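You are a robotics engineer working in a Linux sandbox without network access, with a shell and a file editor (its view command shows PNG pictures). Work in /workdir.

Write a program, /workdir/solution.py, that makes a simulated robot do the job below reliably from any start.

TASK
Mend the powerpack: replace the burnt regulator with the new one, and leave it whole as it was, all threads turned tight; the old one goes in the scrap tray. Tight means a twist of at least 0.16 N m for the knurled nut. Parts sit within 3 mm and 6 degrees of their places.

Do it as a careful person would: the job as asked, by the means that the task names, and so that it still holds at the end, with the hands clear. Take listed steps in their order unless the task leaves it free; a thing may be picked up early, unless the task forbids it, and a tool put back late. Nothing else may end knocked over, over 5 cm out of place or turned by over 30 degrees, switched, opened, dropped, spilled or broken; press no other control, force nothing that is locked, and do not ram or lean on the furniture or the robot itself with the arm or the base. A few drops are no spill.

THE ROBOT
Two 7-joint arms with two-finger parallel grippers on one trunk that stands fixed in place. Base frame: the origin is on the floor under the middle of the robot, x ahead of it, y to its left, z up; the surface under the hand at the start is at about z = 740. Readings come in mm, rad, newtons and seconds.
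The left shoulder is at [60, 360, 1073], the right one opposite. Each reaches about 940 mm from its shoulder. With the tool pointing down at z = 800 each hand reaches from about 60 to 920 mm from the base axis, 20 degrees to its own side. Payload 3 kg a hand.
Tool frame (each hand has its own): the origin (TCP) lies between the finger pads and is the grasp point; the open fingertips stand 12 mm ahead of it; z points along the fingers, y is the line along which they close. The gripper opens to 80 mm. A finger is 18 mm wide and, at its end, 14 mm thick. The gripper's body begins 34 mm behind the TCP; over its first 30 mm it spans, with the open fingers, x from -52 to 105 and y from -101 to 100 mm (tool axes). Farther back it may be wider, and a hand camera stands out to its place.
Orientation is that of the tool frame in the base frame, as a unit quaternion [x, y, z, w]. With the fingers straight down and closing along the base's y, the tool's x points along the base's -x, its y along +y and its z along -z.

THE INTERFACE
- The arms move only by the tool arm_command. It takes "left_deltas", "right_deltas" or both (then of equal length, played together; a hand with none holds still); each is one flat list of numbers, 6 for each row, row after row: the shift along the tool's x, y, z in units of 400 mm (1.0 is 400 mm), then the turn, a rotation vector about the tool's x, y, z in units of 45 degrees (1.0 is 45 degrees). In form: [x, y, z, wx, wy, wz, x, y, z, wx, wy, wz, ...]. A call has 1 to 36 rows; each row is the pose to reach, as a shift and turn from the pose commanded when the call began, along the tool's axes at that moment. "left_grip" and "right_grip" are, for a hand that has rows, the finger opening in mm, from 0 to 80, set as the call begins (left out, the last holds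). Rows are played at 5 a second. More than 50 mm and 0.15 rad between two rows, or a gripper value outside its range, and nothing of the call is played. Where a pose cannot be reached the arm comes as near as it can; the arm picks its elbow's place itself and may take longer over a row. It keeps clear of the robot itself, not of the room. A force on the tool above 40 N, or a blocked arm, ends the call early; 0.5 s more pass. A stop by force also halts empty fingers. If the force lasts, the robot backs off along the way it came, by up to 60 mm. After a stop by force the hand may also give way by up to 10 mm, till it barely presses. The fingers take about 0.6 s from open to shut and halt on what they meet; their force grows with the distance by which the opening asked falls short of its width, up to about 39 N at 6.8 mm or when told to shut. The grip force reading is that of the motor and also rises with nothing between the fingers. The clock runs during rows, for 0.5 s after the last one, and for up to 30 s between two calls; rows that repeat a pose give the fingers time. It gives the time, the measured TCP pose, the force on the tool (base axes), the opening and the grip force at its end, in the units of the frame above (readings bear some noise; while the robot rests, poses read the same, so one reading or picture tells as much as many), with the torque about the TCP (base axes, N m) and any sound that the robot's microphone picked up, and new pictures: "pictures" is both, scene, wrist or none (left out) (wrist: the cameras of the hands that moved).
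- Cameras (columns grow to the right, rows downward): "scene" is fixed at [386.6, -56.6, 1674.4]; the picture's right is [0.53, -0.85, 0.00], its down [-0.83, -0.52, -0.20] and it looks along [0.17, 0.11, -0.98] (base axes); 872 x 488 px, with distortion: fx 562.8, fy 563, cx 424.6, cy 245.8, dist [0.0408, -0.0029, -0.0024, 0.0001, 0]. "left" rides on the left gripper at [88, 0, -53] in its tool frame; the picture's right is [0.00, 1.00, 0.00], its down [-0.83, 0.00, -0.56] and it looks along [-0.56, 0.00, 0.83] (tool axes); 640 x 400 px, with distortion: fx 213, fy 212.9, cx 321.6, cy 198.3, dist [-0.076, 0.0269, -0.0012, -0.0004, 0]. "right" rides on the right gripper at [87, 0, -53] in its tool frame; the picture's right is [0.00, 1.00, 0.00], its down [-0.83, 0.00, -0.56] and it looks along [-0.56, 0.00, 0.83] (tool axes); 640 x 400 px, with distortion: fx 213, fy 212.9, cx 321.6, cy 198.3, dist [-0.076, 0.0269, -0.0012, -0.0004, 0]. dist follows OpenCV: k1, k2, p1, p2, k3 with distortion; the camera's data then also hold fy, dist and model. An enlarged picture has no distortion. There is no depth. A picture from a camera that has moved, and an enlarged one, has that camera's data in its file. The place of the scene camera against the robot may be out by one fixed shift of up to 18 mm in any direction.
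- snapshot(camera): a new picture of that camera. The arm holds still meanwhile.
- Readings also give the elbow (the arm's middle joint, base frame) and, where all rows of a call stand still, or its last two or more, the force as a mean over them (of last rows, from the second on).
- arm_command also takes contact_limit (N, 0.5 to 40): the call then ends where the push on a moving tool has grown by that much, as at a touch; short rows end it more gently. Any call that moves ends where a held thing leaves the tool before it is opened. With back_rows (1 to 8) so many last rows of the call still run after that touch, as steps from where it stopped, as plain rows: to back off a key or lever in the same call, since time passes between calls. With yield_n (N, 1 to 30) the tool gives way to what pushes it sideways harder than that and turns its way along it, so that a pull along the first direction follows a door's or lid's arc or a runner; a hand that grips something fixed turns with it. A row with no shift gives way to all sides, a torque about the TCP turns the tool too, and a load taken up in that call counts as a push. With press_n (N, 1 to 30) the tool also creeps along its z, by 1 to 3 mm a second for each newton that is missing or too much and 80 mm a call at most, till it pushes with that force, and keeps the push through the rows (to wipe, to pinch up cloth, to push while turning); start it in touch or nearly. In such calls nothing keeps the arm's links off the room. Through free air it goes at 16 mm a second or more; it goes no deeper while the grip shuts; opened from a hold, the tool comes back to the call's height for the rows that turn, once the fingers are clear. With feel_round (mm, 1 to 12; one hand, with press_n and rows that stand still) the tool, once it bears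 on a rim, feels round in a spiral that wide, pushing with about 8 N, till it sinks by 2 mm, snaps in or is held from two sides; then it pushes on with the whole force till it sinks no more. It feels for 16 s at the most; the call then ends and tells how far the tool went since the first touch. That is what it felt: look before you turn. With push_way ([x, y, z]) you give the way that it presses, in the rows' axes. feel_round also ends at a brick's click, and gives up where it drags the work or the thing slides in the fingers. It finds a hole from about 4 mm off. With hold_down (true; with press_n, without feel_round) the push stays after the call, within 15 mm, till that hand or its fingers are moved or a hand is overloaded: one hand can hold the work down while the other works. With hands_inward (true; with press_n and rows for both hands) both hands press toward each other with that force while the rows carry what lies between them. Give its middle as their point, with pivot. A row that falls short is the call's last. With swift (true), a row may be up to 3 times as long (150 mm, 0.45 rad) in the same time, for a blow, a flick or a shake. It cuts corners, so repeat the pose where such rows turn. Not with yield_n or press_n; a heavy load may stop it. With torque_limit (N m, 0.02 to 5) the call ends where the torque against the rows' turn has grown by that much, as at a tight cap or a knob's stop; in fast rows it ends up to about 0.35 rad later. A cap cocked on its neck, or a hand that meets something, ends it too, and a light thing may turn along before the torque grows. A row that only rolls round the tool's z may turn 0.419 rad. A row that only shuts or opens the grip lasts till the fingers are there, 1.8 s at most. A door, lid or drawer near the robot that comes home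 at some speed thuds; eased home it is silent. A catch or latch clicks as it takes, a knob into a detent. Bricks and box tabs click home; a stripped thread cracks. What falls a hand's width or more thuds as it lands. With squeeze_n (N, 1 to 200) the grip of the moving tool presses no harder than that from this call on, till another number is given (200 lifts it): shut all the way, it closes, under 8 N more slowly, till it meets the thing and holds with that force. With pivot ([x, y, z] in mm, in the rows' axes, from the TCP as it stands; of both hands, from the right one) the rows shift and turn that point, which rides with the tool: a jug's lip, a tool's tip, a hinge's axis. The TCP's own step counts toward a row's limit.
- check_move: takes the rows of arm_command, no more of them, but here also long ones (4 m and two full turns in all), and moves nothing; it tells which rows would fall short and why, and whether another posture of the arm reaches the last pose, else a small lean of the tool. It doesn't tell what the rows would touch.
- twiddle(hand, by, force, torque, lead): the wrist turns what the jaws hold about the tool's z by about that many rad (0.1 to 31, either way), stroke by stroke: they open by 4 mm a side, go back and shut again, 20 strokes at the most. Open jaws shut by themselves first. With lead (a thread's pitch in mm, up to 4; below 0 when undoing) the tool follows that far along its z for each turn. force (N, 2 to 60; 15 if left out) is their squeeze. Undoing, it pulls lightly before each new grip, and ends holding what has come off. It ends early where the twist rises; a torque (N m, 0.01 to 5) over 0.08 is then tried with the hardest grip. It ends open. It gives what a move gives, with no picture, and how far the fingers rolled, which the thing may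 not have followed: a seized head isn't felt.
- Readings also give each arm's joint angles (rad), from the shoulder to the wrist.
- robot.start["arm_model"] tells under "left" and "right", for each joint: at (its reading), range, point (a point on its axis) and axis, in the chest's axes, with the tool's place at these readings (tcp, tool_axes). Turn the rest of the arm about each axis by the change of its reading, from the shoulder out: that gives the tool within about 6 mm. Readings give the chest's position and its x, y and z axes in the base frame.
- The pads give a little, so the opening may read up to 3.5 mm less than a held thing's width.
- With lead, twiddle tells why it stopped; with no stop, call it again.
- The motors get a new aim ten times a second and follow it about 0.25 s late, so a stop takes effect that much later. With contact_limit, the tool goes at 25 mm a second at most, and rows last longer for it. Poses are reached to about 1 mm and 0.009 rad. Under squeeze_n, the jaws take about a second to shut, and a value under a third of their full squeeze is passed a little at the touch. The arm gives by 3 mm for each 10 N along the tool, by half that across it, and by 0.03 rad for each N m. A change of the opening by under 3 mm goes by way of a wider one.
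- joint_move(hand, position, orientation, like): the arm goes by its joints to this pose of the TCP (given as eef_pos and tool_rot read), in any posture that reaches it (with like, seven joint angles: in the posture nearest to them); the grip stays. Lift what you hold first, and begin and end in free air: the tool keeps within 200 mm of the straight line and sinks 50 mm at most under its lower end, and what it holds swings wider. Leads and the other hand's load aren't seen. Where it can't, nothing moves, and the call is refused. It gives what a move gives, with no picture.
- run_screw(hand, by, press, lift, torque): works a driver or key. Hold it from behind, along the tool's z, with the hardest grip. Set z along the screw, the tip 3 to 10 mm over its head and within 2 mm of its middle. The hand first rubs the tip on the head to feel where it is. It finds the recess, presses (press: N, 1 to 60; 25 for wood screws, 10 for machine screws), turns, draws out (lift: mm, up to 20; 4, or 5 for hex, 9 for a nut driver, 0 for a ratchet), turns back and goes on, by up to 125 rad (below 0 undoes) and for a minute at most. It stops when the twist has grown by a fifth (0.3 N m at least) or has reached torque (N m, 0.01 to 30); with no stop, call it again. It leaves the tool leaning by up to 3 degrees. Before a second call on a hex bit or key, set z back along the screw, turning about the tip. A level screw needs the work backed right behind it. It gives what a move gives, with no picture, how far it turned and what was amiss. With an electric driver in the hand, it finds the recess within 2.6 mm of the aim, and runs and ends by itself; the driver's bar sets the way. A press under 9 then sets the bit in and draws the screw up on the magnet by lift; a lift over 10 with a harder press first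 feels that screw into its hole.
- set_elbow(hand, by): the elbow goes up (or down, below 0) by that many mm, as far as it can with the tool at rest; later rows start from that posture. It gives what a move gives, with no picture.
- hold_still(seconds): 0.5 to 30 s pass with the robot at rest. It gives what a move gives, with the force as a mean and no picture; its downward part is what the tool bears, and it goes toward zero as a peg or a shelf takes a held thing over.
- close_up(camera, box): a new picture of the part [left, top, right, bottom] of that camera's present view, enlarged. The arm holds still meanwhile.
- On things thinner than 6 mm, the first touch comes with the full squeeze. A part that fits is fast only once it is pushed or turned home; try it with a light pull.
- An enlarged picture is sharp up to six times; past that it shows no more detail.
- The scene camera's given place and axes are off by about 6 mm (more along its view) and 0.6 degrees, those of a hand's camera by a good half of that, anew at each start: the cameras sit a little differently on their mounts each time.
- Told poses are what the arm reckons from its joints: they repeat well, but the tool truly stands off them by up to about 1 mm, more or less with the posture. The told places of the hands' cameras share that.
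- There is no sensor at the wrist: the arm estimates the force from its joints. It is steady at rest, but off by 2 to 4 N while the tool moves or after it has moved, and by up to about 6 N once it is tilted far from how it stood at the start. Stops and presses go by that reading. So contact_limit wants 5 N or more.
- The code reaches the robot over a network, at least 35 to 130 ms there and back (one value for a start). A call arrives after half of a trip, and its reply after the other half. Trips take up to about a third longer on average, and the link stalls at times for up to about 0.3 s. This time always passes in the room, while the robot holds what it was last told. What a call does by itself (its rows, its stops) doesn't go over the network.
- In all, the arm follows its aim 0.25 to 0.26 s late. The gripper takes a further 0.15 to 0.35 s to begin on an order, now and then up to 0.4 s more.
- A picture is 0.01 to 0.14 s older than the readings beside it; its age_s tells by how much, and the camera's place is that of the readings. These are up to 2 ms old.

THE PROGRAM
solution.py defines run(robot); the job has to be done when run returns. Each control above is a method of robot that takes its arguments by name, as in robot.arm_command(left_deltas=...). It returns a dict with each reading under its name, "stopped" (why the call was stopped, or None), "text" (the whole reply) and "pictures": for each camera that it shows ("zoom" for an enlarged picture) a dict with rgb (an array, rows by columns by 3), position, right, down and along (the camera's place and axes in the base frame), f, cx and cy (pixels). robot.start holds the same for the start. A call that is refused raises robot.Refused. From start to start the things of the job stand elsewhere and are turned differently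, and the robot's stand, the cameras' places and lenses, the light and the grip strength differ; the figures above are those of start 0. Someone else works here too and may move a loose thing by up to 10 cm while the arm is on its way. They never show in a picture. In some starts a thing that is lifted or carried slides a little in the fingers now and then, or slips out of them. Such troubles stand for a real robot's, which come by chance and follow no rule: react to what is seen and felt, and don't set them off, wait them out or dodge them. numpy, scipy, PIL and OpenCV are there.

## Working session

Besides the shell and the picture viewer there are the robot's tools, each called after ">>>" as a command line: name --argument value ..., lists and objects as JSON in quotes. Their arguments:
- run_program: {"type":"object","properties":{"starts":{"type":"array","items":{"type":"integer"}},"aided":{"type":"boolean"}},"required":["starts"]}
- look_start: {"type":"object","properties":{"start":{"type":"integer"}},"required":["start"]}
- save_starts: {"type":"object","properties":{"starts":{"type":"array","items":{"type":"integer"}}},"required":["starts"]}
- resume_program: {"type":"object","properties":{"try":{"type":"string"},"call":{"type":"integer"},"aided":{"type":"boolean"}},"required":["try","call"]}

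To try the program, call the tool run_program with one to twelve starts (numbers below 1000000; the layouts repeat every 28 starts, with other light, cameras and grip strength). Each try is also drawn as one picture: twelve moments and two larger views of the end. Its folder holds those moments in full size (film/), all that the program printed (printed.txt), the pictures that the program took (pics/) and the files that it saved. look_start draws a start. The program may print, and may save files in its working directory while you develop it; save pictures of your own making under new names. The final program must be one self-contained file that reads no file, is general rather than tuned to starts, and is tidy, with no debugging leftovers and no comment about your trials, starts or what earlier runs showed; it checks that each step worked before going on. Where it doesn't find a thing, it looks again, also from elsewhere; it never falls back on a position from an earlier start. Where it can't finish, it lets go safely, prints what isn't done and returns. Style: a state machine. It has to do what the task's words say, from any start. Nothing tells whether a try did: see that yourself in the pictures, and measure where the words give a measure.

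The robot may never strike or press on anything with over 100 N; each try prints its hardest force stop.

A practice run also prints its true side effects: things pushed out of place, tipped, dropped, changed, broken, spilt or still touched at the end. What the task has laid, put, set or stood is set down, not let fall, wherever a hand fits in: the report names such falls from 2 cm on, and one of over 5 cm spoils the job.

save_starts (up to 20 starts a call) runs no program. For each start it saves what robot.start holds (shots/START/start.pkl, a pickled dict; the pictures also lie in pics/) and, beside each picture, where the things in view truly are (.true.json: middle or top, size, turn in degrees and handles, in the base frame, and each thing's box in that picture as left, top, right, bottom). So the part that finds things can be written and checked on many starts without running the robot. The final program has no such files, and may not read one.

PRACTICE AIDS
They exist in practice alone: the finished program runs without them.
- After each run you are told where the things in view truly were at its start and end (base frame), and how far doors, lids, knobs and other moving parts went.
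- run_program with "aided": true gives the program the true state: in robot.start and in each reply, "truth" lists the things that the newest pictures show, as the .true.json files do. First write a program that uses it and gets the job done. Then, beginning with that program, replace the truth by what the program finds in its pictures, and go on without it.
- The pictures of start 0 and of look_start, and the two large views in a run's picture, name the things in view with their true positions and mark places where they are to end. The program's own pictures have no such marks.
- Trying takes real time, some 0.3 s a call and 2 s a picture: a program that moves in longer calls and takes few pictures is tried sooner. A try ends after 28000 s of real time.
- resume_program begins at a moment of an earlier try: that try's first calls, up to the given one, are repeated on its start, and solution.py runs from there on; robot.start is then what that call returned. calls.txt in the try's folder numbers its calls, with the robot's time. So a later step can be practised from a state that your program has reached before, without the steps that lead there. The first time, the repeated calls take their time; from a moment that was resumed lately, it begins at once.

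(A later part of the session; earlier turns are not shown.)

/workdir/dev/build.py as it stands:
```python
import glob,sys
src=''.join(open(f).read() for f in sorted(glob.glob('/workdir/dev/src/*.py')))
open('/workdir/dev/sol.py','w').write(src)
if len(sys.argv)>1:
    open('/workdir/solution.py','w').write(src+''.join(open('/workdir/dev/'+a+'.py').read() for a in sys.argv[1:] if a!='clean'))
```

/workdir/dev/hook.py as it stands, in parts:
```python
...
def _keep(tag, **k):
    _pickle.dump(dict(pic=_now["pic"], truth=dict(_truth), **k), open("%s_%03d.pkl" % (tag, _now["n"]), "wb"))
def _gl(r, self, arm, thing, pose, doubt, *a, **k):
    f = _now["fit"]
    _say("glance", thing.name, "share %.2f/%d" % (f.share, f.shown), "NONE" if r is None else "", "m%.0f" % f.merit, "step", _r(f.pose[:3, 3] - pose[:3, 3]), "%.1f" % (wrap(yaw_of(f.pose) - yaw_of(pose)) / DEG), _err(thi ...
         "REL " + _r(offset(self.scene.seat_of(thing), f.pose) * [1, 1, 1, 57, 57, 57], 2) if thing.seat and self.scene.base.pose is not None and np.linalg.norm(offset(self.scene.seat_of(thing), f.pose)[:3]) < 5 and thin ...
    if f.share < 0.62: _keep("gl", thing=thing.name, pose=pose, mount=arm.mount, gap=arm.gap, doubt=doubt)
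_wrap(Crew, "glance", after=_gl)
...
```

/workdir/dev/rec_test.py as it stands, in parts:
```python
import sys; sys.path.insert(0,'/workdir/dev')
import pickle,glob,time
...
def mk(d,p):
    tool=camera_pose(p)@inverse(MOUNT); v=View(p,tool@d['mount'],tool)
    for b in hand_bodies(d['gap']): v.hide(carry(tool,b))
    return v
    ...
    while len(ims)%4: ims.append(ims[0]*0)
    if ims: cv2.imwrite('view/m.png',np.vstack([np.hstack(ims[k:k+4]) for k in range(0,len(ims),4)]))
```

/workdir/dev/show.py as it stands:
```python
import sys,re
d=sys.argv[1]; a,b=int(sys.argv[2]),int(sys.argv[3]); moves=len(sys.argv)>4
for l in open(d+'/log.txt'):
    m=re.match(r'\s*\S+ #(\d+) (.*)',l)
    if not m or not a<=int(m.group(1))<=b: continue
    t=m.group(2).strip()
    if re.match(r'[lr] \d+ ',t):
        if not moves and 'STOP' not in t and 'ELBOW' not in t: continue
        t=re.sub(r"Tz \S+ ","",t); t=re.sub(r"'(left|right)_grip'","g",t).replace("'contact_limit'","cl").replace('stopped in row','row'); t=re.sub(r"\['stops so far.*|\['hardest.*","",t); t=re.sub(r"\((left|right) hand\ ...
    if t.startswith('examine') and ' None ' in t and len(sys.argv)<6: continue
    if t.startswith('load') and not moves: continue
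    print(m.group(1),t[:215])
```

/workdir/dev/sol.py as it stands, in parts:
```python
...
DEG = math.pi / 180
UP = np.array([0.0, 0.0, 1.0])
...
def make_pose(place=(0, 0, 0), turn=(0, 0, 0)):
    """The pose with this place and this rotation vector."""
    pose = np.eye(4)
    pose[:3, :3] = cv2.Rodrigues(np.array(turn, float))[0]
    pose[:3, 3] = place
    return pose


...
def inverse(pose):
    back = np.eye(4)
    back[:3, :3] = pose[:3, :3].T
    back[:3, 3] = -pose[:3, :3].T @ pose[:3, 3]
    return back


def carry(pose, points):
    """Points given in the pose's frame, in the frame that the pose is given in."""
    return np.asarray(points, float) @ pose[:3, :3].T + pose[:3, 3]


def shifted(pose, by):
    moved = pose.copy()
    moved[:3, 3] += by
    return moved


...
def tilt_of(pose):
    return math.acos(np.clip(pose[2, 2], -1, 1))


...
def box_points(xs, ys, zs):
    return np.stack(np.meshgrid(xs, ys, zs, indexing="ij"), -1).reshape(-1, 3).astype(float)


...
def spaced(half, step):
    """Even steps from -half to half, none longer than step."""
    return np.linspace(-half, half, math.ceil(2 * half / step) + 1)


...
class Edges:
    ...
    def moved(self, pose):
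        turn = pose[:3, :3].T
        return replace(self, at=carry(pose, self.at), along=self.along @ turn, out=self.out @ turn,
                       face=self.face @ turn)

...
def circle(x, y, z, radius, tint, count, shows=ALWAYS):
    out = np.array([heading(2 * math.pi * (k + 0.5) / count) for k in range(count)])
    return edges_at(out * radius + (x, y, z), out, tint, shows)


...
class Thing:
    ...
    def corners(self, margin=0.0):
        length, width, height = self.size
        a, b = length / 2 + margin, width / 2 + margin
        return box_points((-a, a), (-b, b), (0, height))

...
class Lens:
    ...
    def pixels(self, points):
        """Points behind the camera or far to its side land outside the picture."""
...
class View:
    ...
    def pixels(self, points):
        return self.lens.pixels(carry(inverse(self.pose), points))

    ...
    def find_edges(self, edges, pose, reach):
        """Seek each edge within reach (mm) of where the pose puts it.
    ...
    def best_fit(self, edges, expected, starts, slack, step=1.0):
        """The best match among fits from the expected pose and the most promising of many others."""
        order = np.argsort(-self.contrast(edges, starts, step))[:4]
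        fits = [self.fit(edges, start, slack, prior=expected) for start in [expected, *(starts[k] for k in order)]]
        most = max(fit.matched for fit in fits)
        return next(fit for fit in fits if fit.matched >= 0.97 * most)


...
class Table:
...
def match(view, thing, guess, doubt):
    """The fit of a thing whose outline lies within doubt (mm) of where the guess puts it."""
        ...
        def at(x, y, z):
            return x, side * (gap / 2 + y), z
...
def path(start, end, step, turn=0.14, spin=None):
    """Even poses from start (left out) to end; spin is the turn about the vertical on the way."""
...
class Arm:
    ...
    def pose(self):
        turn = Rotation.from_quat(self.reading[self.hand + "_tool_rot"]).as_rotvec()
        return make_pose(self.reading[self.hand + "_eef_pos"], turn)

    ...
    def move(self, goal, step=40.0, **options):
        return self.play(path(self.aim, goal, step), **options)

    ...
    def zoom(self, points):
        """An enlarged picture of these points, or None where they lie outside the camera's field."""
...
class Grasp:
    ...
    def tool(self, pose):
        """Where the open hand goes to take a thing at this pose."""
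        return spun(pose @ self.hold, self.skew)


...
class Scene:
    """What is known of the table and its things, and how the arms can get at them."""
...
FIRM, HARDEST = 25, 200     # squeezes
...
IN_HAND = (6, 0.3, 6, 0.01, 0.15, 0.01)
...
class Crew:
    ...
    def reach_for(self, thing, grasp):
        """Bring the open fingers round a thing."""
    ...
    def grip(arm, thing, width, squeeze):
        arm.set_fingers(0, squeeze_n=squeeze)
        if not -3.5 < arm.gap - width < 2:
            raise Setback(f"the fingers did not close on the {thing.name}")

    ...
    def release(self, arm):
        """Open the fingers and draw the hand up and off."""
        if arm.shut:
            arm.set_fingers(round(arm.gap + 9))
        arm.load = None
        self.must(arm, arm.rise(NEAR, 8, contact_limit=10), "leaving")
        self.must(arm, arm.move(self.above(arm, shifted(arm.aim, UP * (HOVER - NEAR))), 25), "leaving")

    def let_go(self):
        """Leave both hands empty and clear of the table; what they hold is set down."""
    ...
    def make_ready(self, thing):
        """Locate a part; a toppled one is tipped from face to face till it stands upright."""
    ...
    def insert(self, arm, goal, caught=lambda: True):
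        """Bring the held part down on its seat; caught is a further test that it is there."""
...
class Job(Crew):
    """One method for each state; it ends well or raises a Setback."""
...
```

```bash
cd /workdir; cp -r dev/src dev/src_033; python3 dev/sum.py runs/033_start*
```

```text
### 033_start197  530.3 #414 END real 1475
   FIT_COVER #242 TRUTH moved powerpack cover [757.0, 144.0, 773.0] 138.0 -> [823.0, 144.0, 773.0] 141.0 0
   FIT_COVER #243 glance cover share 0.11/141 NONE m-47 step [-2.0 10.1 -0.0] 5.0 ERR [-67.5 10.2 0.1] yaw 1.3 tilt 0.1/0
   FIT_COVER #245 !!!!! SETBACK the cover was not where it had been seen
   elbow 999 set_elbow 0
### 033_start199  573.1 #448 END real 1627
   SURVEY #1 calibrate left True share 0.88 [-2.85 -2.36 -1.21]
   FIT_SINK #201 TRUTH moved heat sink [784.0, -351.0, 751.0] -172.0 -> [749.0, -420.0, 751.0] -174.0 0
   FIT_SINK #202 glance heat sink share 0.19/106 NONE m-35 step [1.1 -1.2 -0.1] 176.9 ERR [37.3 69.3 -0.5] yaw 179.7 tilt 0.2/0
   FIT_SINK #204 !!!!! SETBACK the heat sink was not where it had been seen
   FIT_SINK #220 load heat sink share 0.57/100 step [-8.0 -0.1 3.5] [-0.1 2.8 -0.1] ERR [1.0 -6.7 -4.6] yaw 0.6 tilt 2.9/0
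   FIT_SINK #224 load heat sink share 0.60/100 step [-1.3 -0.3 0.6] [-0.1 0.5 -0.3] ERR [1.3 -8.5 -4.6] yaw -0.6 tilt 0.5/3
   FIT_SINK #227 load heat sink share 0.64/99 step [4.5 -0.5 -2.1] [-0.2 -1.5 -0.4] ERR [0.2 -4.3 -1.8] yaw -0.6 tilt 1.2/3
   FIT_SINK #228 lower heat sink height 6.8 off [-0.5 -0.1 6.8 -0.1 0.1 0.1]
   FIT_SINK #229 load heat sink share 0.62/98 step [-0.2 -0.2 0.1] [-0.2 -0.1 -0.2] ERR [0.7 -4.1 -1.4] yaw -0.3 tilt 0.2/2
   FIT_SINK #231 load heat sink share 0.63/99 step [-2.8 -0.3 1.3] [-0.1 1.1 -0.2] ERR [1.0 -6.7 -4.1] yaw -0.6 tilt 0.8/2
   FIT_SINK #232 lower heat sink height 5.0 off [0.4 0.1 5.0 0.4 -0.2 -0.3]
   FIT_SINK #233 load heat sink share 0.63/99 step [-0.3 -0.2 0.1] [-0.0 0.1 -0.1] ERR [0.7 -7.4 -4.1] yaw -0.5 tilt 0.4/3
   FIT_SINK #235 load heat sink share 0.64/99 step [-0.7 -0.1 0.3] [-0.0 0.2 -0.0] ERR [0.7 -8.2 -4.2] yaw -0.5 tilt 0.6/3
   FIT_SINK #236 lower heat sink height 4.5 off [0.1 0.5 4.5 -0.2 -0.1 -0.1]
   FIT_SINK #237 load heat sink share 0.57/98 step [0.9 -0.1 -0.4] [-0.0 -0.3 -0.1] ERR [0.2 -6.8 -3.0] yaw -1.4 tilt 0.6/3
   FIT_SINK #239 load heat sink share 0.59/99 step [-1.6 -0.1 0.8] [0.0 0.5 0.1] ERR [0.2 -8.2 -3.9] yaw -1.3 tilt 0.1/4
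   FIT_SINK #240 lower heat sink height 4.4 off [-0.7 -0.0 4.4 0.1 0.4 -0.1]
   FIT_SINK #241 load heat sink share 0.59/98 step [1.7 -0.1 -0.8] [0.0 -0.5 -0.1] ERR [0.5 -6.4 -3.6] yaw -1.4 tilt 0.8/4
   FIT_SINK #243 load heat sink share 0.59/98 step [2.8 -0.0 -1.3] [-0.0 -1.0 -0.0] ERR [-0.2 -4.5 -1.9] yaw -1.4 tilt 1.7/4
   FIT_SINK #244 lower heat sink height 6.5 off [0.8 0.2 6.5 -0.1 -0.1 0.2]
   FIT_SINK #245 load heat sink share 0.60/98 step [-2.8 0.0 1.3] [0.1 1.0 0.2] ERR [0.3 -6.9 -2.9] yaw -0.9 tilt 0.9/2
   FIT_SINK #247 load heat sink share 0.61/99 step [-2.1 -0.1 1.0] [0.0 0.6 0.1] ERR [0.9 -9.5 -4.5] yaw -0.8 tilt 1.6/2
   FIT_SINK #248 lower heat sink height 4.2 off [-0.3 -0.4 4.2 0.1 -0.2 0.1]
   FIT_SINK #251 load heat sink share 0.63/98 step [0.1 -0.1 0.0] [-0.1 -0.0 -0.1] ERR [-0.5 -4.0 -1.8] yaw -1.2 tilt 1.7/4
   FIT_SINK #251 !!!!! SETBACK the heat sink does not go on its seat
   FIT_SINK #255 load heat sink share 0.64/97 step [0.3 -0.1 -0.1] [0.0 -0.1 -0.2] ERR [4.6 -2.5 -2.2] yaw -0.7 tilt 0.3/2
   FIT_SINK #257 load heat sink share 0.55/97 step [0.1 -0.0 -0.0] [-0.0 0.0 0.2] ERR [4.4 -2.9 -1.8] yaw -1.2 tilt 0.3/2
   FIT_SINK #258 lower heat sink height -2.1 off [0.5 0.7 -2.1 0.1 -0.2 0.2]
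   FIT_SINK #269 glance cover share 0.13/126 NONE m-38 step [-6.6 -1.6 -0.0] 5.7 ERR [-39.4 -2.6 -0.0] yaw 34.5 tilt 0.0/0
   FIT_SINK #272 glance cover share 1.00/128 m77 step [-5.3 -6.0 0.4] 8.5 ERR [3.9 2.2 0.4] yaw -0.3 tilt 0.2/0
   FIT_SINK #274 glance knurled nut share 0.70/46 m14 step [0.4 -0.0 0.0] -0.0 ERR [3.0 2.1 0.0] yaw 0.0 tilt 0.0/0
   FIT_SINK #275 glance knurled nut share 0.34/47 NONE m-7 step [-5.6 -3.2 -0.0] -0.0 ERR [-152.5 -151.7 -0.0] yaw 0.0 tilt 0.0/0
   FIT_SINK #276 glance knurled nut share 0.32/47 NONE m-9 step [4.7 6.5 0.0] -0.0 ERR [-100.0 -210.8 0.0] yaw 0.0 tilt 0.0/0
   elbow 999 set_elbow 0
### 033_start200  585.7 #423 END real 1685
   MAKE_ROOM #7 roomier [-19 -21 0 0 0 0]
   FIT_NEW #180 plan new regulator left turn 0 lean 0 skew 0 cost 14 RELAY [513 -131 740]
   elbow 999 set_elbow 0
### 033_start204  557.8 #392 END real 1598
   MAKE_ROOM #8 roomier [-4 -42 0 0 0 -15]
   elbow 999 set_elbow 0
### 033_start205  518.0 #387 END real 1537
   FIT_NEW #193 JOINT_MOVE right [550.2 -367.4 980.8] J[-0.1 -0.1 0.1 2.4 0.0 0.8 -0.0] E[127 -360 1393] []
   FIT_SINK #225 glance powerpack base share 1.00/48 m29 step [-1.9 1.4 -0.1] -0.0 ERR [-3.2 1.4 -0.1] yaw -0.3 tilt 0.2/0 load
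   elbow 157 set_elbow 1
### 033_start209  519.0 #354 END real 1471
   SCRAP_OLD #164 TRUTH moved powerpack cover [760.0, 234.0, 773.0] -4.0 -> [762.0, 263.0, 773.0] -4.0 0
   SCRAP_OLD #165 TRUTH moved powerpack cover [762.0, 263.0, 773.0] -4.0 -> [763.0, 276.0, 773.0] -4.0 0
   FIT_COVER #213 glance cover share 0.13/134 NONE m-39 step [0.5 4.5 -0.0] 0.7 ERR [-2.2 -37.9 0.1] yaw 0.3 tilt 0.1/0
   FIT_COVER #215 !!!!! SETBACK the cover was not where it had been seen
   elbow 999 set_elbow 1
### 033_start212  656.1 #457 END real 1837
   MAKE_ROOM #7 roomier [-9 -41 0 0 0 0]
   LIFT_SINK #167 load heat sink share 0.61/98 step [2.5 0.1 11.9] [0.0 6.0 -0.0] ERR [-2.3 -1.0 -0.3] yaw -0.1 tilt 6.4/0
   LIFT_SINK #171 load heat sink share 0.87/98 step [-2.4 -0.1 0.1] [-0.3 -6.2 -0.1] ERR [-1.1 -0.9 3.0] yaw -0.1 tilt 6.1/6
   SCRAP_OLD #197 lower burnt regulator height -1.3 off [-0.6 -0.1 -1.3 0.0 0.2 -0.2]
   FIT_NEW #224 load new regulator share 0.64/61 step [-0.1 -0.0 0.0] [0.0 0.1 0.0] ERR [0.6 0.2 0.1] yaw 0.1 tilt 0.3/0
   FIT_SINK #242 r 9 {} [684.9 -51.3 864.2] yaw -151 F [1.8 -0.7 0.3] Tz 0.02 gap 0.0 3.4 J[1.0 0.8 -0.6 1.6 0.6 0.9 -0.3] E[256 -159 1240] STOP row 9 (right hand): the held thing left the tool; the commanded pose is now t
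   FIT_SINK #242 !!!!! SETBACK the right arm stopped on its way: row 9 (right hand): the held thing left the tool; the commanded pose is now the measured one
   FIT_COVER #282 JOINT_MOVE right [641.1 54.5 979.5] J[0.6 0.6 0.0 1.4 -0.0 1.1 0.0] E[261 -217 1287] []
   elbow 999 set_elbow 0
### 033_start216  568.6 #414 END real 1563
   MAKE_ROOM #7 roomier [-6 -27 0 0 0 -15]
   elbow 999 set_elbow 1
### 033_start218  503.1 #349 END real 1407
   SURVEY #8 glance scrap tray share 0.63/19 NONE m4 step [4.6 6.9 0.0] -0.9 ERR [12.0 20.0 0.0] yaw -0.9 tilt 0.0/0
   START_NUT #248 lower knurled nut height 1.6 off [-1.0 -0.0 1.6 0.1 0.3 0.2]
   elbow 999 set_elbow 0
### 033_start220  548.5 #407 END real 1508
   elbow 999 set_elbow 0
### 033_start223  704.9 #529 END real 1999
   MAKE_ROOM #7 roomier [38 -17 0 0 0 0]
   SCRAP_OLD #170 glance burnt regulator share 0.64/75 m17 step [0.2 -0.3 0.3] -0.1 ERR [-0.8 0.6 -0.0] yaw -0.1 tilt 0.0/0 REL [-0.92 -0.39 0.54 0.05 -0.22 0.02]
   SCRAP_OLD #176 l 10 {} [777.8 81.5 855.2] yaw 156 F [-1.9 1.3 0.2] Tz 0.10 gap 2.7 0.1 J[0.0 0.9 0.5 1.3 -0.5 0.8 0.2] E[357 316 1201] STOP row 9 (left hand): the held thing left the tool; the commanded pose is now the
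   SCRAP_OLD #176 !!!!! SETBACK the left arm stopped on its way: row 9 (left hand): the held thing left the tool; the commanded pose is now the measured one
   SCRAP_OLD #186 glance burnt regulator share 0.54/50 m6 step [-0.0 -0.6 -0.4] 0.1 MID [-0.9 -0.2 -0.6] tilt 0.0/180
   SCRAP_OLD #191 load burnt regulator share 0.89/19 step [-2.4 -0.1 1.1] [-0.5 0.5 -0.1] MID [3.0 0.3 -0.6] tilt 0.4/180
   SCRAP_OLD #193 load burnt regulator share 0.89/19 step [-0.1 -0.0 0.1] [-0.1 0.0 -0.0] MID [-0.8 -0.4 -2.7] tilt 79.9/100
   SCRAP_OLD #195 load burnt regulator share 0.89/18 step [-0.0 0.0 0.0] [0.0 0.0 0.0] MID [-0.6 0.4 -2.4] tilt 79.9/100
   SCRAP_OLD #196 lower burnt regulator height -3.4 off [-3.4 0.1 -0.5 0.3 0.1 0.0]
   SCRAP_OLD #207 glance burnt regulator share 0.37/92 NONE m-4 step [-2.6 0.8 -0.8] 1.8 MID [0.2 0.7 -0.8] tilt 0.1/90
   SCRAP_OLD #207 !!!!! SETBACK the burnt regulator was not where it had been seen
   SCRAP_OLD #209 glance new regulator share 0.24/67 NONE m-11 step [-11.5 -3.4 0.1] 12.8 ERR [0.9 13.2 0.1] yaw -34.3 tilt 0.1/0
   SCRAP_OLD #211 JOINT_MOVE left [645.1 60.0 980.0] J[0.5 0.4 -0.0 1.7 0.0 1.0 -0.0] E[241 265 1328] []
   SCRAP_OLD #230 glance burnt regulator share 0.40/92 NONE m-2 step [-1.9 1.7 -0.6] 1.8 MID [0.5 1.5 -0.6] tilt 0.1/90
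   SCRAP_OLD #230 !!!!! SETBACK the burnt regulator was not where it had been seen
   SCRAP_OLD #232 glance new regulator share 0.27/67 NONE m-10 step [-11.2 -3.5 0.1] 13.0 ERR [1.2 13.1 0.1] yaw -34.2 tilt 0.1/0
   SCRAP_OLD #251 glance burnt regulator share 0.41/92 NONE m-1 step [-1.1 1.2 0.4] 0.2 MID [0.3 0.8 0.4] tilt 0.1/90
   SCRAP_OLD #251 !!!!! SETBACK the burnt regulator was not where it had been seen
   SCRAP_OLD #253 glance new regulator share 0.19/67 NONE m-14 step [-9.2 0.9 0.0] 6.4 ERR [3.2 17.5 0.0] yaw -48.2 tilt 0.0/0
   SCRAP_OLD #284 lower burnt regulator height -1.6 off [-0.5 1.4 -0.2 -0.4 -0.1 0.2]
   elbow 999 set_elbow 0
### 033_start233  521.0 #386 END real 1461
   SURVEY #1 calibrate left True share 0.88 [1.06 3.02 2.89]
   FIT_NEW #192 JOINT_MOVE right [553.8 -361.8 981.3] J[-0.1 -0.0 0.1 2.4 0.0 0.8 0.0] E[130 -359 1392] []
   elbow 999 set_elbow 0
```

```bash
cd /workdir; cat > /tmp/v.py <<'E'
import sys; sys.path.insert(0,'/workdir/dev')
from rec_test import *
ims=[]
for f in sys.argv[1:]:
    d=pickle.load(open(f,'rb'))
    img=d['pic']['rgb'][...,::-1].copy(); cv2.putText(img,f[-16:-4],(4,24),0,0.8,(0,255,255),2)
    ims.append(cv2.resize(img,(640,400)))
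while len(ims)%2: ims.append(ims[0]*0)
cv2.imwrite('view/m.png',np.vstack([np.hstack(ims[k:k+2]) for k in range(0,len(ims),2)]))
E
ls runs/033_start199/*.pkl runs/033_start223/*.pkl | tr '\n' ' '; python3 /tmp/v.py runs/033_start199/ld_220.pkl runs/033_start199/ld_224.pkl runs/033_start223/gl_207.pkl runs/033_start223/gl_251.pkl; python3 dev/show.py runs/033_start199 204 228 | cut -c1-220
```

```text
runs/033_start199/gl_007.pkl runs/033_start199/gl_202.pkl runs/033_start199/gl_269.pkl runs/033_start199/gl_275.pkl runs/033_start199/gl_276.pkl runs/033_start199/gl_278.pkl runs/033_start199/ld_220.pkl runs/033_start199/ld_224.pkl runs/033_start199/ld_237.pkl runs/033_start199/ld_239.pkl runs/033_start199/ld_241.pkl runs/033_start199/ld_243.pkl runs/033_start199/ld_245.pkl runs/033_start199/ld_247.pkl runs/033_start199/ld_257.pkl runs/033_start223/gl_186.pkl runs/033_start223/gl_207.pkl runs/033_start223/gl_209.pkl runs/033_start223/gl_230.pkl runs/033_start223/gl_232.pkl runs/033_start223/gl_251.pkl runs/033_start223/gl_253.pkl 204 glance heat sink share 0.80/106  m42 step [-2.9 7.6 -0.3] -1.4 ERR [0.8 0.9 -0.3] yaw 0.4 tilt 0.2/0
204 spot heat sink 0.80/42[750 -419 740] ERR [0.8 0.9 -0.3] yaw 0.4 tilt 0.2/0
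204 !!!!! SETBACK the heat sink was not where it had been seen
206 ===== FIT_SINK turns 6.00 real 758
206 plan heat sink right turn -90 lean 0 skew 0 cost 9  [477 -562 777]
210 glance powerpack base share 0.90/116  m57 step [-0.1 -0.1 0.0] 0.0 ERR [1.7 1.0 0.2] yaw -0.2 tilt 0.2/0
213 glance heat sink share 0.87/106  m48 step [0.3 0.0 -0.0] 0.1 ERR [1.1 0.9 -0.3] yaw 0.5 tilt 0.2/0
215 glance heat sink share 0.92/106  m52 step [-0.3 0.1 -0.3] 0.0 ERR [0.8 1.0 -0.6] yaw 0.5 tilt 0.1/0
225 glance powerpack base share 0.88/116  m56 step [0.1 0.0 -0.2] 0.1 ERR [1.8 1.0 0.0] yaw -0.1 tilt 0.2/0 load
228 r 12 {cl: 9} [477.8 -557.7 805.9] yaw 100 F [0.3 1.0 0.6] gap 51.6 25.5 J[-0.6 0.3 0.2 2.5 -0.1 0.3 1.0] E[208 -453 1349]  STOP row 7 the force on the tool changed by as much as was asked; the
228 lower heat sink height 6.8 off [-0.5 -0.1 6.8 -0.1 0.1 0.1]
```

View /workdir/view/m.png

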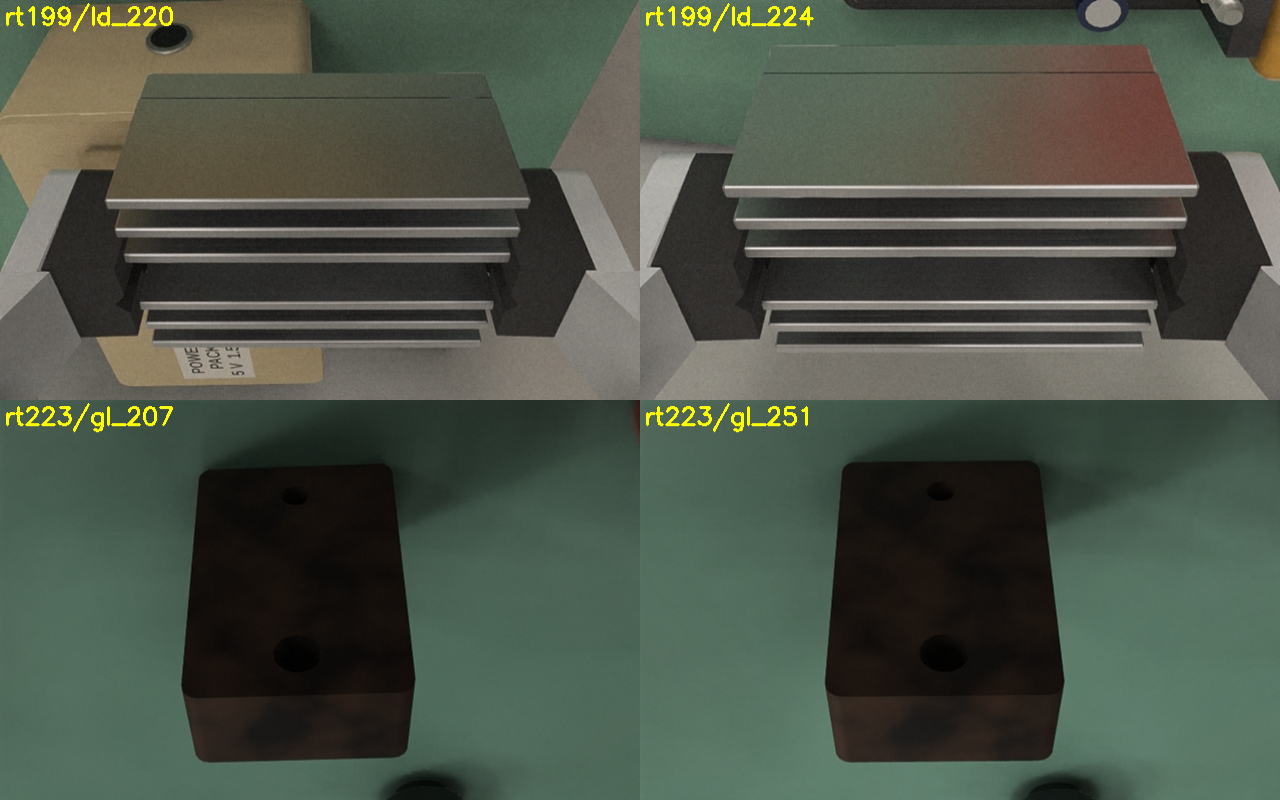

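```bash
cd /workdir; sed -n '/#215 /,/#229 /p' runs/033_start199/log.txt | cut -c1-230
```

```text
 270.2 #215 glance heat sink share 0.92/106  m52 step [-0.3 0.1 -0.3] 0.0 ERR [0.8 1.0 -0.6] yaw 0.5 tilt 0.1/0  
 272.1 #216   r 6 {'contact_limit': 8} [749.7 -419.6 759.7] yaw 97 F [0.0 0.5 0.2] Tz -0.12 gap 61.2 0.0 J[-0.2 0.9 0.2 1.6 -0.2 0.7 1.5] E[352 -416 1208]   
 273.5 #217   r 1 {'squeeze_n': 25, 'right_grip': 0.0} [749.8 -419.3 759.0] yaw 97 F [-0.4 -0.1 0.3] Tz -0.03 gap 51.6 25.1 J[-0.2 0.9 0.2 1.6 -0.2 0.7 1.5] E[352 -416 1208]   
 274.4 #218   r 2 {'contact_limit': 12} [749.6 -419.3 764.7] yaw 97 F [-0.1 0.3 0.1] Tz -0.18 gap 51.6 25.7 J[-0.2 0.9 0.2 1.6 -0.2 0.7 1.5] E[350 -416 1212]   
 276.0 #219   r 5 {} [749.2 -418.7 853.9] yaw 97 F [-0.4 0.6 -0.5] Tz -0.04 gap 51.6 25.6 J[-0.2 0.7 0.2 1.6 -0.2 0.8 1.5] E[323 -410 1261]   
 276.0 #220 load heat sink share 0.57/100 step [-8.0 -0.1 3.5] [-0.1 2.8 -0.1] ERR [1.0 -6.7 -4.6] yaw 0.6 tilt 2.9/0
 277.0 #221   r 1 {} [749.1 -418.9 858.7] yaw 97 F [-0.6 0.5 -0.4] Tz -0.18 gap 51.6 25.4 J[-0.2 0.7 0.2 1.6 -0.2 0.8 1.5] E[321 -410 1263]   
 279.1 #222   r 7 {} [575.5 -505.8 867.4] yaw 98 F [-0.2 0.3 -1.1] Tz -0.20 gap 51.6 25.1 J[-0.5 0.3 0.2 2.3 -0.1 0.6 1.2] E[218 -428 1351]   
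 280.5 #223   r 4 {} [476.4 -555.3 871.0] yaw 99 F [0.3 1.5 0.1] Tz -0.09 gap 51.6 25.4 J[-0.6 0.1 0.2 2.5 0.0 0.5 0.9] E[165 -419 1377]   
 280.5 #224 load heat sink share 0.60/100 step [-1.3 -0.3 0.6] [-0.1 0.5 -0.3] ERR [1.3 -8.5 -4.6] yaw -0.6 tilt 0.5/3
 280.5 #225 glance powerpack base share 0.88/116  m56 step [0.1 0.0 -0.2] 0.1 ERR [1.8 1.0 0.0] yaw -0.1 tilt 0.2/0 load 
 284.0 #226   r 13 {'contact_limit': 8} [476.4 -553.5 813.4] yaw 99 F [0.4 1.3 -0.5] Tz -0.19 gap 51.6 25.4 J[-0.7 0.3 0.2 2.5 -0.0 0.4 1.0] E[201 -449 1354]   
 284.0 #227 load heat sink share 0.64/99 step [4.5 -0.5 -2.1] [-0.2 -1.5 -0.4] ERR [0.2 -4.3 -1.8] yaw -0.6 tilt 1.2/3
 286.2 #228   r 12 {'contact_limit': 9} [477.8 -557.7 805.9] yaw 100 F [0.3 1.0 0.6] Tz -0.31 gap 51.6 25.5 J[-0.6 0.3 0.2 2.5 -0.1 0.3 1.0] E[208 -453 1349]  STOP stopped in row 7 (right hand): the force on the tool changed by as
 286.2 #228 lower heat sink height 6.8 off [-0.5 -0.1 6.8 -0.1 0.1 0.1]
 286.2 #229 load heat sink share 0.62/98 step [-0.2 -0.2 0.1] [-0.2 -0.1 -0.2] ERR [0.7 -4.1 -1.4] yaw -0.3 tilt 0.2/2
```

```bash
cd /workdir; cat > dev/ld_test.py <<'E'
import sys; sys.path.insert(0,'/workdir/dev')
from rec_test import *
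def ld(f):
    d=pickle.load(open(f,'rb')); sc=Scene([]); th={t.name:t for t in sc.things}[d['thing']]
    if th.name!='heat sink' or abs(d['held'][2,2])<.9: return None
    view=mk(d,d['pic']); held=d['held']
    starts=[view.tool@make_pose(s,(0,l*DEG,0)) for s in box_points(spaced(9,1.5),[0],np.arange(-6,15,1.5)) for l in range(-18,19,3)]
    fit=view.best_fit(th.edges.moved(held),view.tool,starts,IN_HAND); new=inverse(view.tool)@fit.pose@held
    img=d['pic']['rgb'][...,::-1].copy(); pose=view.tool@new; sh,n,_,fo,good=view.find_edges(th.edges,pose,0.5); good=good>.025
    for a,g,o in zip(view.pixels(carry(pose,th.edges.at[sh])),good,fo):
        cv2.circle(img,tuple(a.round().astype(int)),2,(0,255,0) if g else (0,0,255),-1)
        if g: cv2.circle(img,tuple(o.round().astype(int)),1,(255,0,0),-1)
    o=inverse(new)
    print(f[5:-4],'gap %.0f'%d['gap'],'%d/%d'%(fit.matched,fit.shown),'tcp in thing',np.round(o[:3,3],1),'lean %.1f'%(180-tilt_of(o)/DEG),'was',np.round(inverse(held)[:3,3],1))
    return img
if __name__=='__main__':
    ims=[i for i in map(ld,sorted(f for a in sys.argv[1:] for f in glob.glob(a))) if i is not None][:4]
    ims=[cv2.resize(i,(800,500)) for i in ims]
    while len(ims)%2: ims.append(ims[0]*0)
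    cv2.imwrite('view/m.png',np.vstack([np.hstack(ims[k:k+2]) for k in range(0,len(ims),2)]))
E
python3 dev/ld_test.py 'runs/033_start199/ld_22*' 'runs/033_start199/ld_257*' 'runs/033_start212/ld_*'; ls runs/0[23]*/ld_*.pkl | wc -l
```

```text
033_start199/ld_220 gap 52 57/100 tcp in thing [-0.1 -6.9 23.8] lean 2.8 was [ 0.  0. 20.]
033_start199/ld_224 gap 52 60/100 tcp in thing [-0.3 -8.  24.6] lean 3.3 was [-0.1 -6.9 23.8]
033_start199/ld_257 gap 52 53/97 tcp in thing [-2.1 -3.9 21.9] lean 1.9 was [-2.  -4.  21.9]
033_start212/ld_167 gap 37 60/98 tcp in thing [-5.8  0.  31.5] lean 6.0 was [ 0.  0. 20.]
115
```

View /workdir/view/m.png

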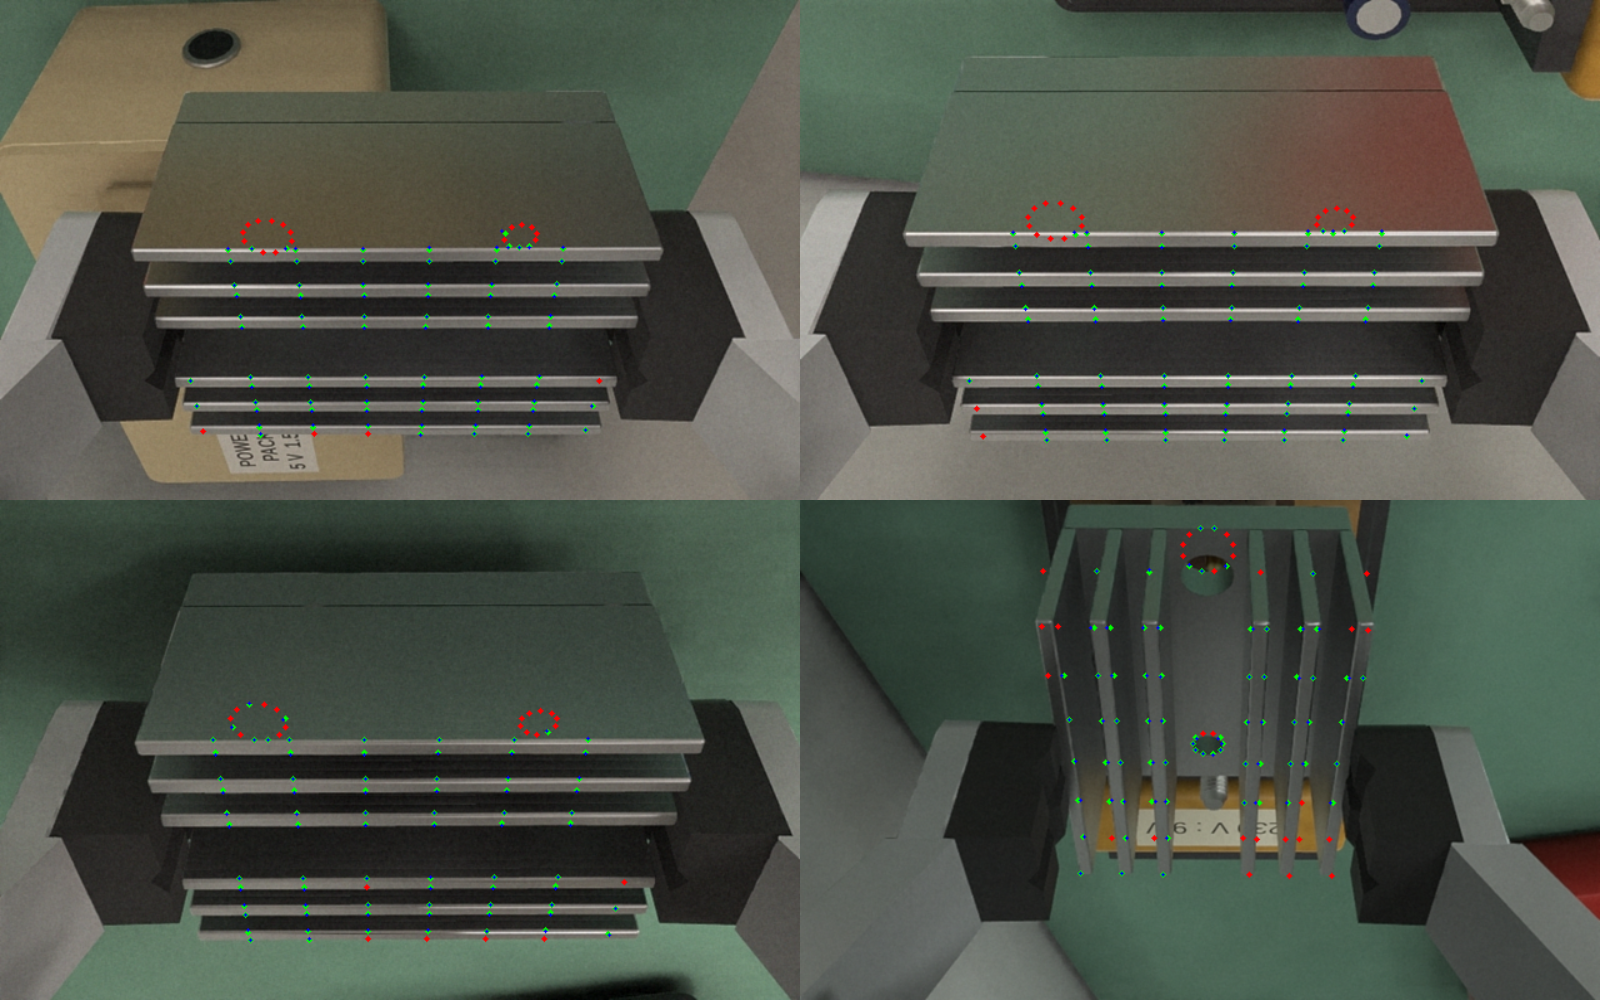

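```bash
cd /workdir; cat > dev/ld_test.py <<'E'
import sys; sys.path.insert(0,'/workdir/dev')
from rec_test import *
def ld(f):
    d=pickle.load(open(f,'rb')); sc=Scene([]); th={t.name:t for t in sc.things}[d['thing']]
    if th.name!='heat sink' or 'truth' not in d or th.name not in d['truth']: return None
    t=d['truth'][th.name]; view=mk(d,d['pic']); img=d['pic']['rgb'][...,::-1].copy()
    if 'held' in d:
        held=d['held']
        if abs(tilt_of(view.tool@held)/DEG-t['tilt'])>25 or t['tilt']>35: return None
        starts=[view.tool@make_pose(s,(0,l*DEG,0)) for s in box_points(spaced(9,1.5),[0],np.arange(-6,15,1.5)) for l in range(-18,19,3)]
        fit=view.best_fit(th.edges.moved(held),view.tool,starts,IN_HAND); pose=fit.pose@held
    else:
        if t['tilt']>2 or np.linalg.norm(carry(d['pose'],th.middle)-t['centre'])>12: return None
        fit=match(view,th,d['pose'],d['doubt']); pose=fit.pose
    sh,n,_,fo,good=view.find_edges(th.edges,pose,0.5); good=good>.025
    for a,g,o in zip(view.pixels(carry(pose,th.edges.at[sh])),good,fo):
        cv2.circle(img,tuple(a.round().astype(int)),2,(0,255,0) if g else (0,0,255),-1)
    e=carry(pose,th.middle)-t['centre']
    return '%s gap %.0f %d/%d %.2f err %s tilt %.1f/%d'%(f[5:-4],d['gap'],fit.matched,fit.shown,fit.share,np.round(e,1),tilt_of(pose)/DEG,t['tilt']),np.linalg.norm(e),img
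if __name__=='__main__':
    R=[r for r in Pool(2).map(ld,sorted(f for a in sys.argv[1:] for f in glob.glob(a))) if r]
    for r in R: print(r[0])
    ims=[cv2.resize(r[2],(800,500)) for r in sorted(R,key=lambda r:-r[1])[:4]]
    while len(ims)%2: ims.append(ims[0]*0)
    cv2.imwrite('view/m.png',np.vstack([np.hstack(ims[k:k+2]) for k in range(0,len(ims),2)]))
E
python3 dev/ld_test.py 'runs/0[123]*/ld_*' 'runs/0[123]*/gl_*'
```

```text
018_start1/ld_243 gap 38 76/88 0.86 err [ 0.4 -0.5 -0.8] tilt 0.2/0
019_start0/ld_285 gap 38 46/87 0.53 err [-1.9  0.4 -1. ] tilt 0.2/0
019_start0/ld_287 gap 38 37/88 0.42 err [-1.4  1.2 -1.2] tilt 0.2/0
019_start0/ld_289 gap 38 36/88 0.41 err [-1.2  1.1 -1.2] tilt 0.2/0
019_start0/ld_291 gap 38 36/88 0.41 err [-1.2  1.1 -1.2] tilt 0.2/0
019_start0/ld_293 gap 38 36/88 0.41 err [-1.2  1.1 -1.2] tilt 0.2/0
019_start0/ld_295 gap 38 35/88 0.40 err [-1.2  1.1 -1.2] tilt 0.2/0
019_start0/ld_297 gap 38 36/88 0.41 err [-1.2  1.1 -1.2] tilt 0.2/0
019_start0/ld_299 gap 38 36/88 0.41 err [-1.8  0.6 -1.4] tilt 0.2/0
019_start0/ld_301 gap 38 36/88 0.41 err [-1.6  0.7 -1.5] tilt 0.2/0
021_start21/ld_131 gap 37 52/90 0.58 err [ 2.7  2.3 -0.3] tilt 5.2/0
022_start0/gl_462 gap 47 61/106 0.58 err [ 1.  -0.5 -3.7] tilt 0.1/0
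022_start0/gl_464 gap 47 57/106 0.54 err [ 0.7 -0.7 -3.3] tilt 0.2/0
023_start29/ld_237 gap 52 19/105 0.18 err [ -2.3   2.2 -16.3] tilt 8.8/0
023_start29/ld_243 gap 52 24/86 0.28 err [-14.4  -0.1  -1.2] tilt 15.6/0
023_start29/ld_247 gap 51 24/94 0.26 err [-3.   2.1 -4.9] tilt 13.6/1
023_start29/ld_249 gap 51 29/94 0.31 err [-3.7  2.9 -4.3] tilt 13.3/1
023_start50/gl_194 gap 60 28/106 0.26 err [ 0.  -0.7 -0.8] tilt 0.1/0
023_start50/ld_199 gap 52 26/102 0.25 err [-2.4  2.2  0.5] tilt 2.3/0
032_start169/ld_277 gap 37 57/86 0.66 err [-0.   0.7 -0.6] tilt 0.2/0
033_start199/ld_220 gap 52 57/100 0.57 err [ 1.3 -6.  -4.5] tilt 2.9/0
033_start199/ld_224 gap 52 60/100 0.60 err [ 2.1 -8.  -5.3] tilt 0.4/3
033_start199/ld_237 gap 52 56/98 0.57 err [ 0.6 -6.7 -4.8] tilt 0.6/3
033_start199/ld_239 gap 52 58/99 0.59 err [ 0.4 -7.9 -6. ] tilt 0.2/4
033_start199/ld_241 gap 52 58/98 0.59 err [ 0.8 -6.4 -4.4] tilt 0.8/4
033_start199/ld_243 gap 52 58/98 0.59 err [-0.1 -4.6 -2.7] tilt 1.6/4
033_start199/ld_245 gap 52 59/98 0.60 err [ 1.2 -6.2 -4.1] tilt 0.9/2
033_start199/ld_247 gap 52 60/99 0.61 err [ 1.2 -9.  -5. ] tilt 1.5/2
033_start199/ld_257 gap 52 53/97 0.55 err [ 4.9 -2.6 -2.7] tilt 0.2/2
033_start212/ld_167 gap 37 60/98 0.61 err [-3.  -2.1 -0.1] tilt 6.4/0
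```

```bash
cd /workdir; cat > dev/holds.py <<'E'


import random as _random
def _holds(job, part, count):
    scene = job.scene
    for k in range(count):
        try:
            job.make_ready(part)
            takes = [g for g in scene.takes(part) if not g.lean and not g.skew and g.cost < 60]
            long = [g for g in takes if g.width == part.handle[2]] if k % 2 and part is not scene.cover else [g for g in takes if g.width != part.handle[2]]
            grasp = _random.choice(sorted(long or takes, key=lambda g: g.cost)[:2])
            size = _random.choice([0, 1, 1])
            true = grasp.hold @ make_pose((size * _random.uniform(-4, 4), 0, -size * _random.uniform(0, 8)), (0, size * _random.uniform(-9, 9) * DEG, 0))
            arm = grasp.arm
            job.reach_for(part, replace(grasp, hold=true))
            job.grip(arm, part, grasp.width, FIRM)
            down = arm.aim
            actual = inverse(arm.pose) @ part.pose
            arm.move(shifted(down, UP * 60), 20)
            arm.zoom(carry(arm.pose @ inverse(grasp.hold), part.corners(9)))
            _keep("hold", thing=part.name, held=inverse(grasp.hold), true=actual, mount=arm.mount, gap=arm.gap)
            if arm.gap < 10:
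                part.lost = part.fallen = True
                continue
            arm.move(shifted(down, UP * 8), 20); arm.move(shifted(down, UP * -1), 3, contact_limit=6, free=False)
            job.release(arm)
        except Setback as e:
            job.let_go()
def _experiment(self):
    for part, count in ((self.scene.sink, 14), (self.scene.new, 8), (self.scene.cover, 4)):
        _holds(self, part, count)
    raise SystemExit
Job.scrap_old = _experiment
_run2 = run
def run(robot):
    try: _run2(robot)
    except SystemExit: pass
E
python3 - <<'E'
s=open('/workdir/dev/hook.py').read()
s=s.replace('if f.share < 0.62: _keep("gl"','if f.share < 0.62 or thing.name == "heat sink": _keep("gl"')
open('/workdir/dev/hook.py','w').write(s)
E
python3 dev/build.py hook holds; df -h /workdir | tail -1
```

```text
/dev/vda        252G  7.9G   74G  10% /
```

>>> run_program --starts '[225,226,227,230]' --aided true

```text
start 225: the program ran to its end; ended at 690 s after 543 calls; force stops 0; side effects: none; picture: runs/034_start225/film.png
truly, at the start (base frame, mm): powerpack base middle [638.0, -39.0, 776.0], turned -177.0 degrees; new regulator middle [394.0, 18.0, 748.0], turned -143.0 degrees; powerpack cover middle [638.0, -39.0, 785.0], turned -177.0 degrees; knurled nut middle [652.0, -38.0, 812.0], turned -177.0 degrees; scrap top [503.0, 106.0, 744.0], turned -131.0 degrees; scrap tray middle [503.0, 106.0, 752.0], turned -131.0 degrees
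truly, at the end (base frame, mm): powerpack base middle [638.0, -39.0, 776.0], turned -177.0 degrees; new regulator middle [396.0, 17.0, 748.0], turned -143.0 degrees; heat sink middle [588.0, 214.0, 751.0], turned -147.0 degrees; powerpack cover middle [758.0, 137.0, 773.0], turned 137.0 degrees; knurled nut middle [452.0, -57.0, 747.0], turned 26.0 degrees; burnt regulator middle [593.0, -41.0, 769.0], turned -177.0 degrees; scrap top [503.0, 106.0, 744.0], turned -131.0 degrees; scrap tray middle [503.0, 106.0, 752.0], turned -131.0 degrees

start 226: the program ran to its end; ended at 702 s after 517 calls; force stops 0; side effects: none; picture: runs/034_start226/film.png
truly, at the start (base frame, mm): powerpack base middle [715.0, -18.0, 776.0], turned -141.0 degrees; new regulator middle [542.0, -29.0, 748.0], turned -128.0 degrees; powerpack cover middle [715.0, -18.0, 785.0], turned -141.0 degrees; knurled nut middle [726.0, -9.0, 812.0], turned -141.0 degrees; scrap top [859.0, 124.0, 744.0], turned -135.0 degrees; scrap tray middle [859.0, 124.0, 752.0], turned -135.0 degrees
truly, at the end (base frame, mm): powerpack base middle [716.0, -19.0, 776.0], turned -140.0 degrees; new regulator middle [543.0, -28.0, 748.0], turned -127.0 degrees; heat sink middle [486.0, -97.0, 751.0], turned -140.0 degrees; powerpack cover middle [629.0, -204.0, 773.0], turned 129.0 degrees; knurled nut middle [781.0, 194.0, 747.0], turned 14.0 degrees; burnt regulator middle [682.0, -48.0, 769.0], turned -140.0 degrees; scrap top [859.0, 124.0, 744.0], turned -135.0 degrees; scrap tray middle [859.0, 124.0, 752.0], turned -135.0 degrees
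Setback while trying to lay the heat sink aside: the powerpack base is nowhere to be seen.
Setback while trying to lay the heat sink aside: the right arm stopped lowering the heat sink: stopped in row 9 (right hand): the force on the tool changed by as much as was asked; the commanded pose now lies on the row's line, as far along as the tool got.

start 227: the program ran to its end; ended at 699 s after 537 calls; force stops 0; side effects: none; picture: runs/034_start227/film.png
truly, at the start (base frame, mm): powerpack base middle [521.0, -556.0, 776.0], turned -171.0 degrees; new regulator middle [329.0, -490.0, 748.0], turned 130.0 degrees; powerpack cover middle [521.0, -556.0, 785.0], turned -171.0 degrees; knurled nut middle [535.0, -554.0, 812.0], turned -171.0 degrees; scrap top [527.0, -393.0, 744.0], turned -33.0 degrees; scrap tray middle [527.0, -393.0, 752.0], turned -33.0 degrees
truly, at the end (base frame, mm): powerpack base middle [521.0, -556.0, 776.0], turned -171.0 degrees; new regulator middle [329.0, -490.0, 748.0], turned 129.0 degrees; heat sink middle [782.0, -348.0, 751.0], turned -171.0 degrees; powerpack cover middle [717.0, -539.0, 773.0], turned 98.0 degrees; knurled nut middle [683.0, -363.0, 747.0], turned 142.0 degrees; burnt regulator middle [475.0, -563.0, 769.0], turned -171.0 degrees; scrap top [527.0, -393.0, 744.0], turned -33.0 degrees; scrap tray middle [527.0, -393.0, 752.0], turned -33.0 degrees

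start 230: the program ran to its end; ended at 660 s after 514 calls; force stops 0; side effects: none; picture: runs/034_start230/film.png
truly, at the start (base frame, mm): powerpack base middle [650.0, 20.0, 776.0], turned -110.0 degrees; new regulator middle [676.0, -220.0, 748.0], turned -114.0 degrees; powerpack cover middle [650.0, 20.0, 785.0], turned -110.0 degrees; knurled nut middle [655.0, 33.0, 812.0], turned -110.0 degrees; scrap top [859.0, 124.0, 744.0], turned -135.0 degrees; scrap tray middle [859.0, 124.0, 752.0], turned -135.0 degrees
truly, at the end (base frame, mm): powerpack base middle [650.0, 20.0, 776.0], turned -110.0 degrees; new regulator middle [679.0, -220.0, 748.0], turned -114.0 degrees; heat sink middle [573.0, -163.0, 751.0], turned -156.0 degrees; powerpack cover middle [796.0, -71.0, 773.0], turned 160.0 degrees; knurled nut middle [771.0, 176.0, 747.0], turned 25.0 degrees; burnt regulator middle [634.0, -23.0, 769.0], turned -110.0 degrees; scrap top [859.0, 124.0, 744.0], turned -135.0 degrees; scrap tray middle [859.0, 124.0, 752.0], turned -135.0 degrees
Setback while trying to lay the heat sink aside: the right arm stopped lowering the heat sink: stopped in row 17 (right hand): the held thing left the tool; the commanded pose is now the measured one.
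```

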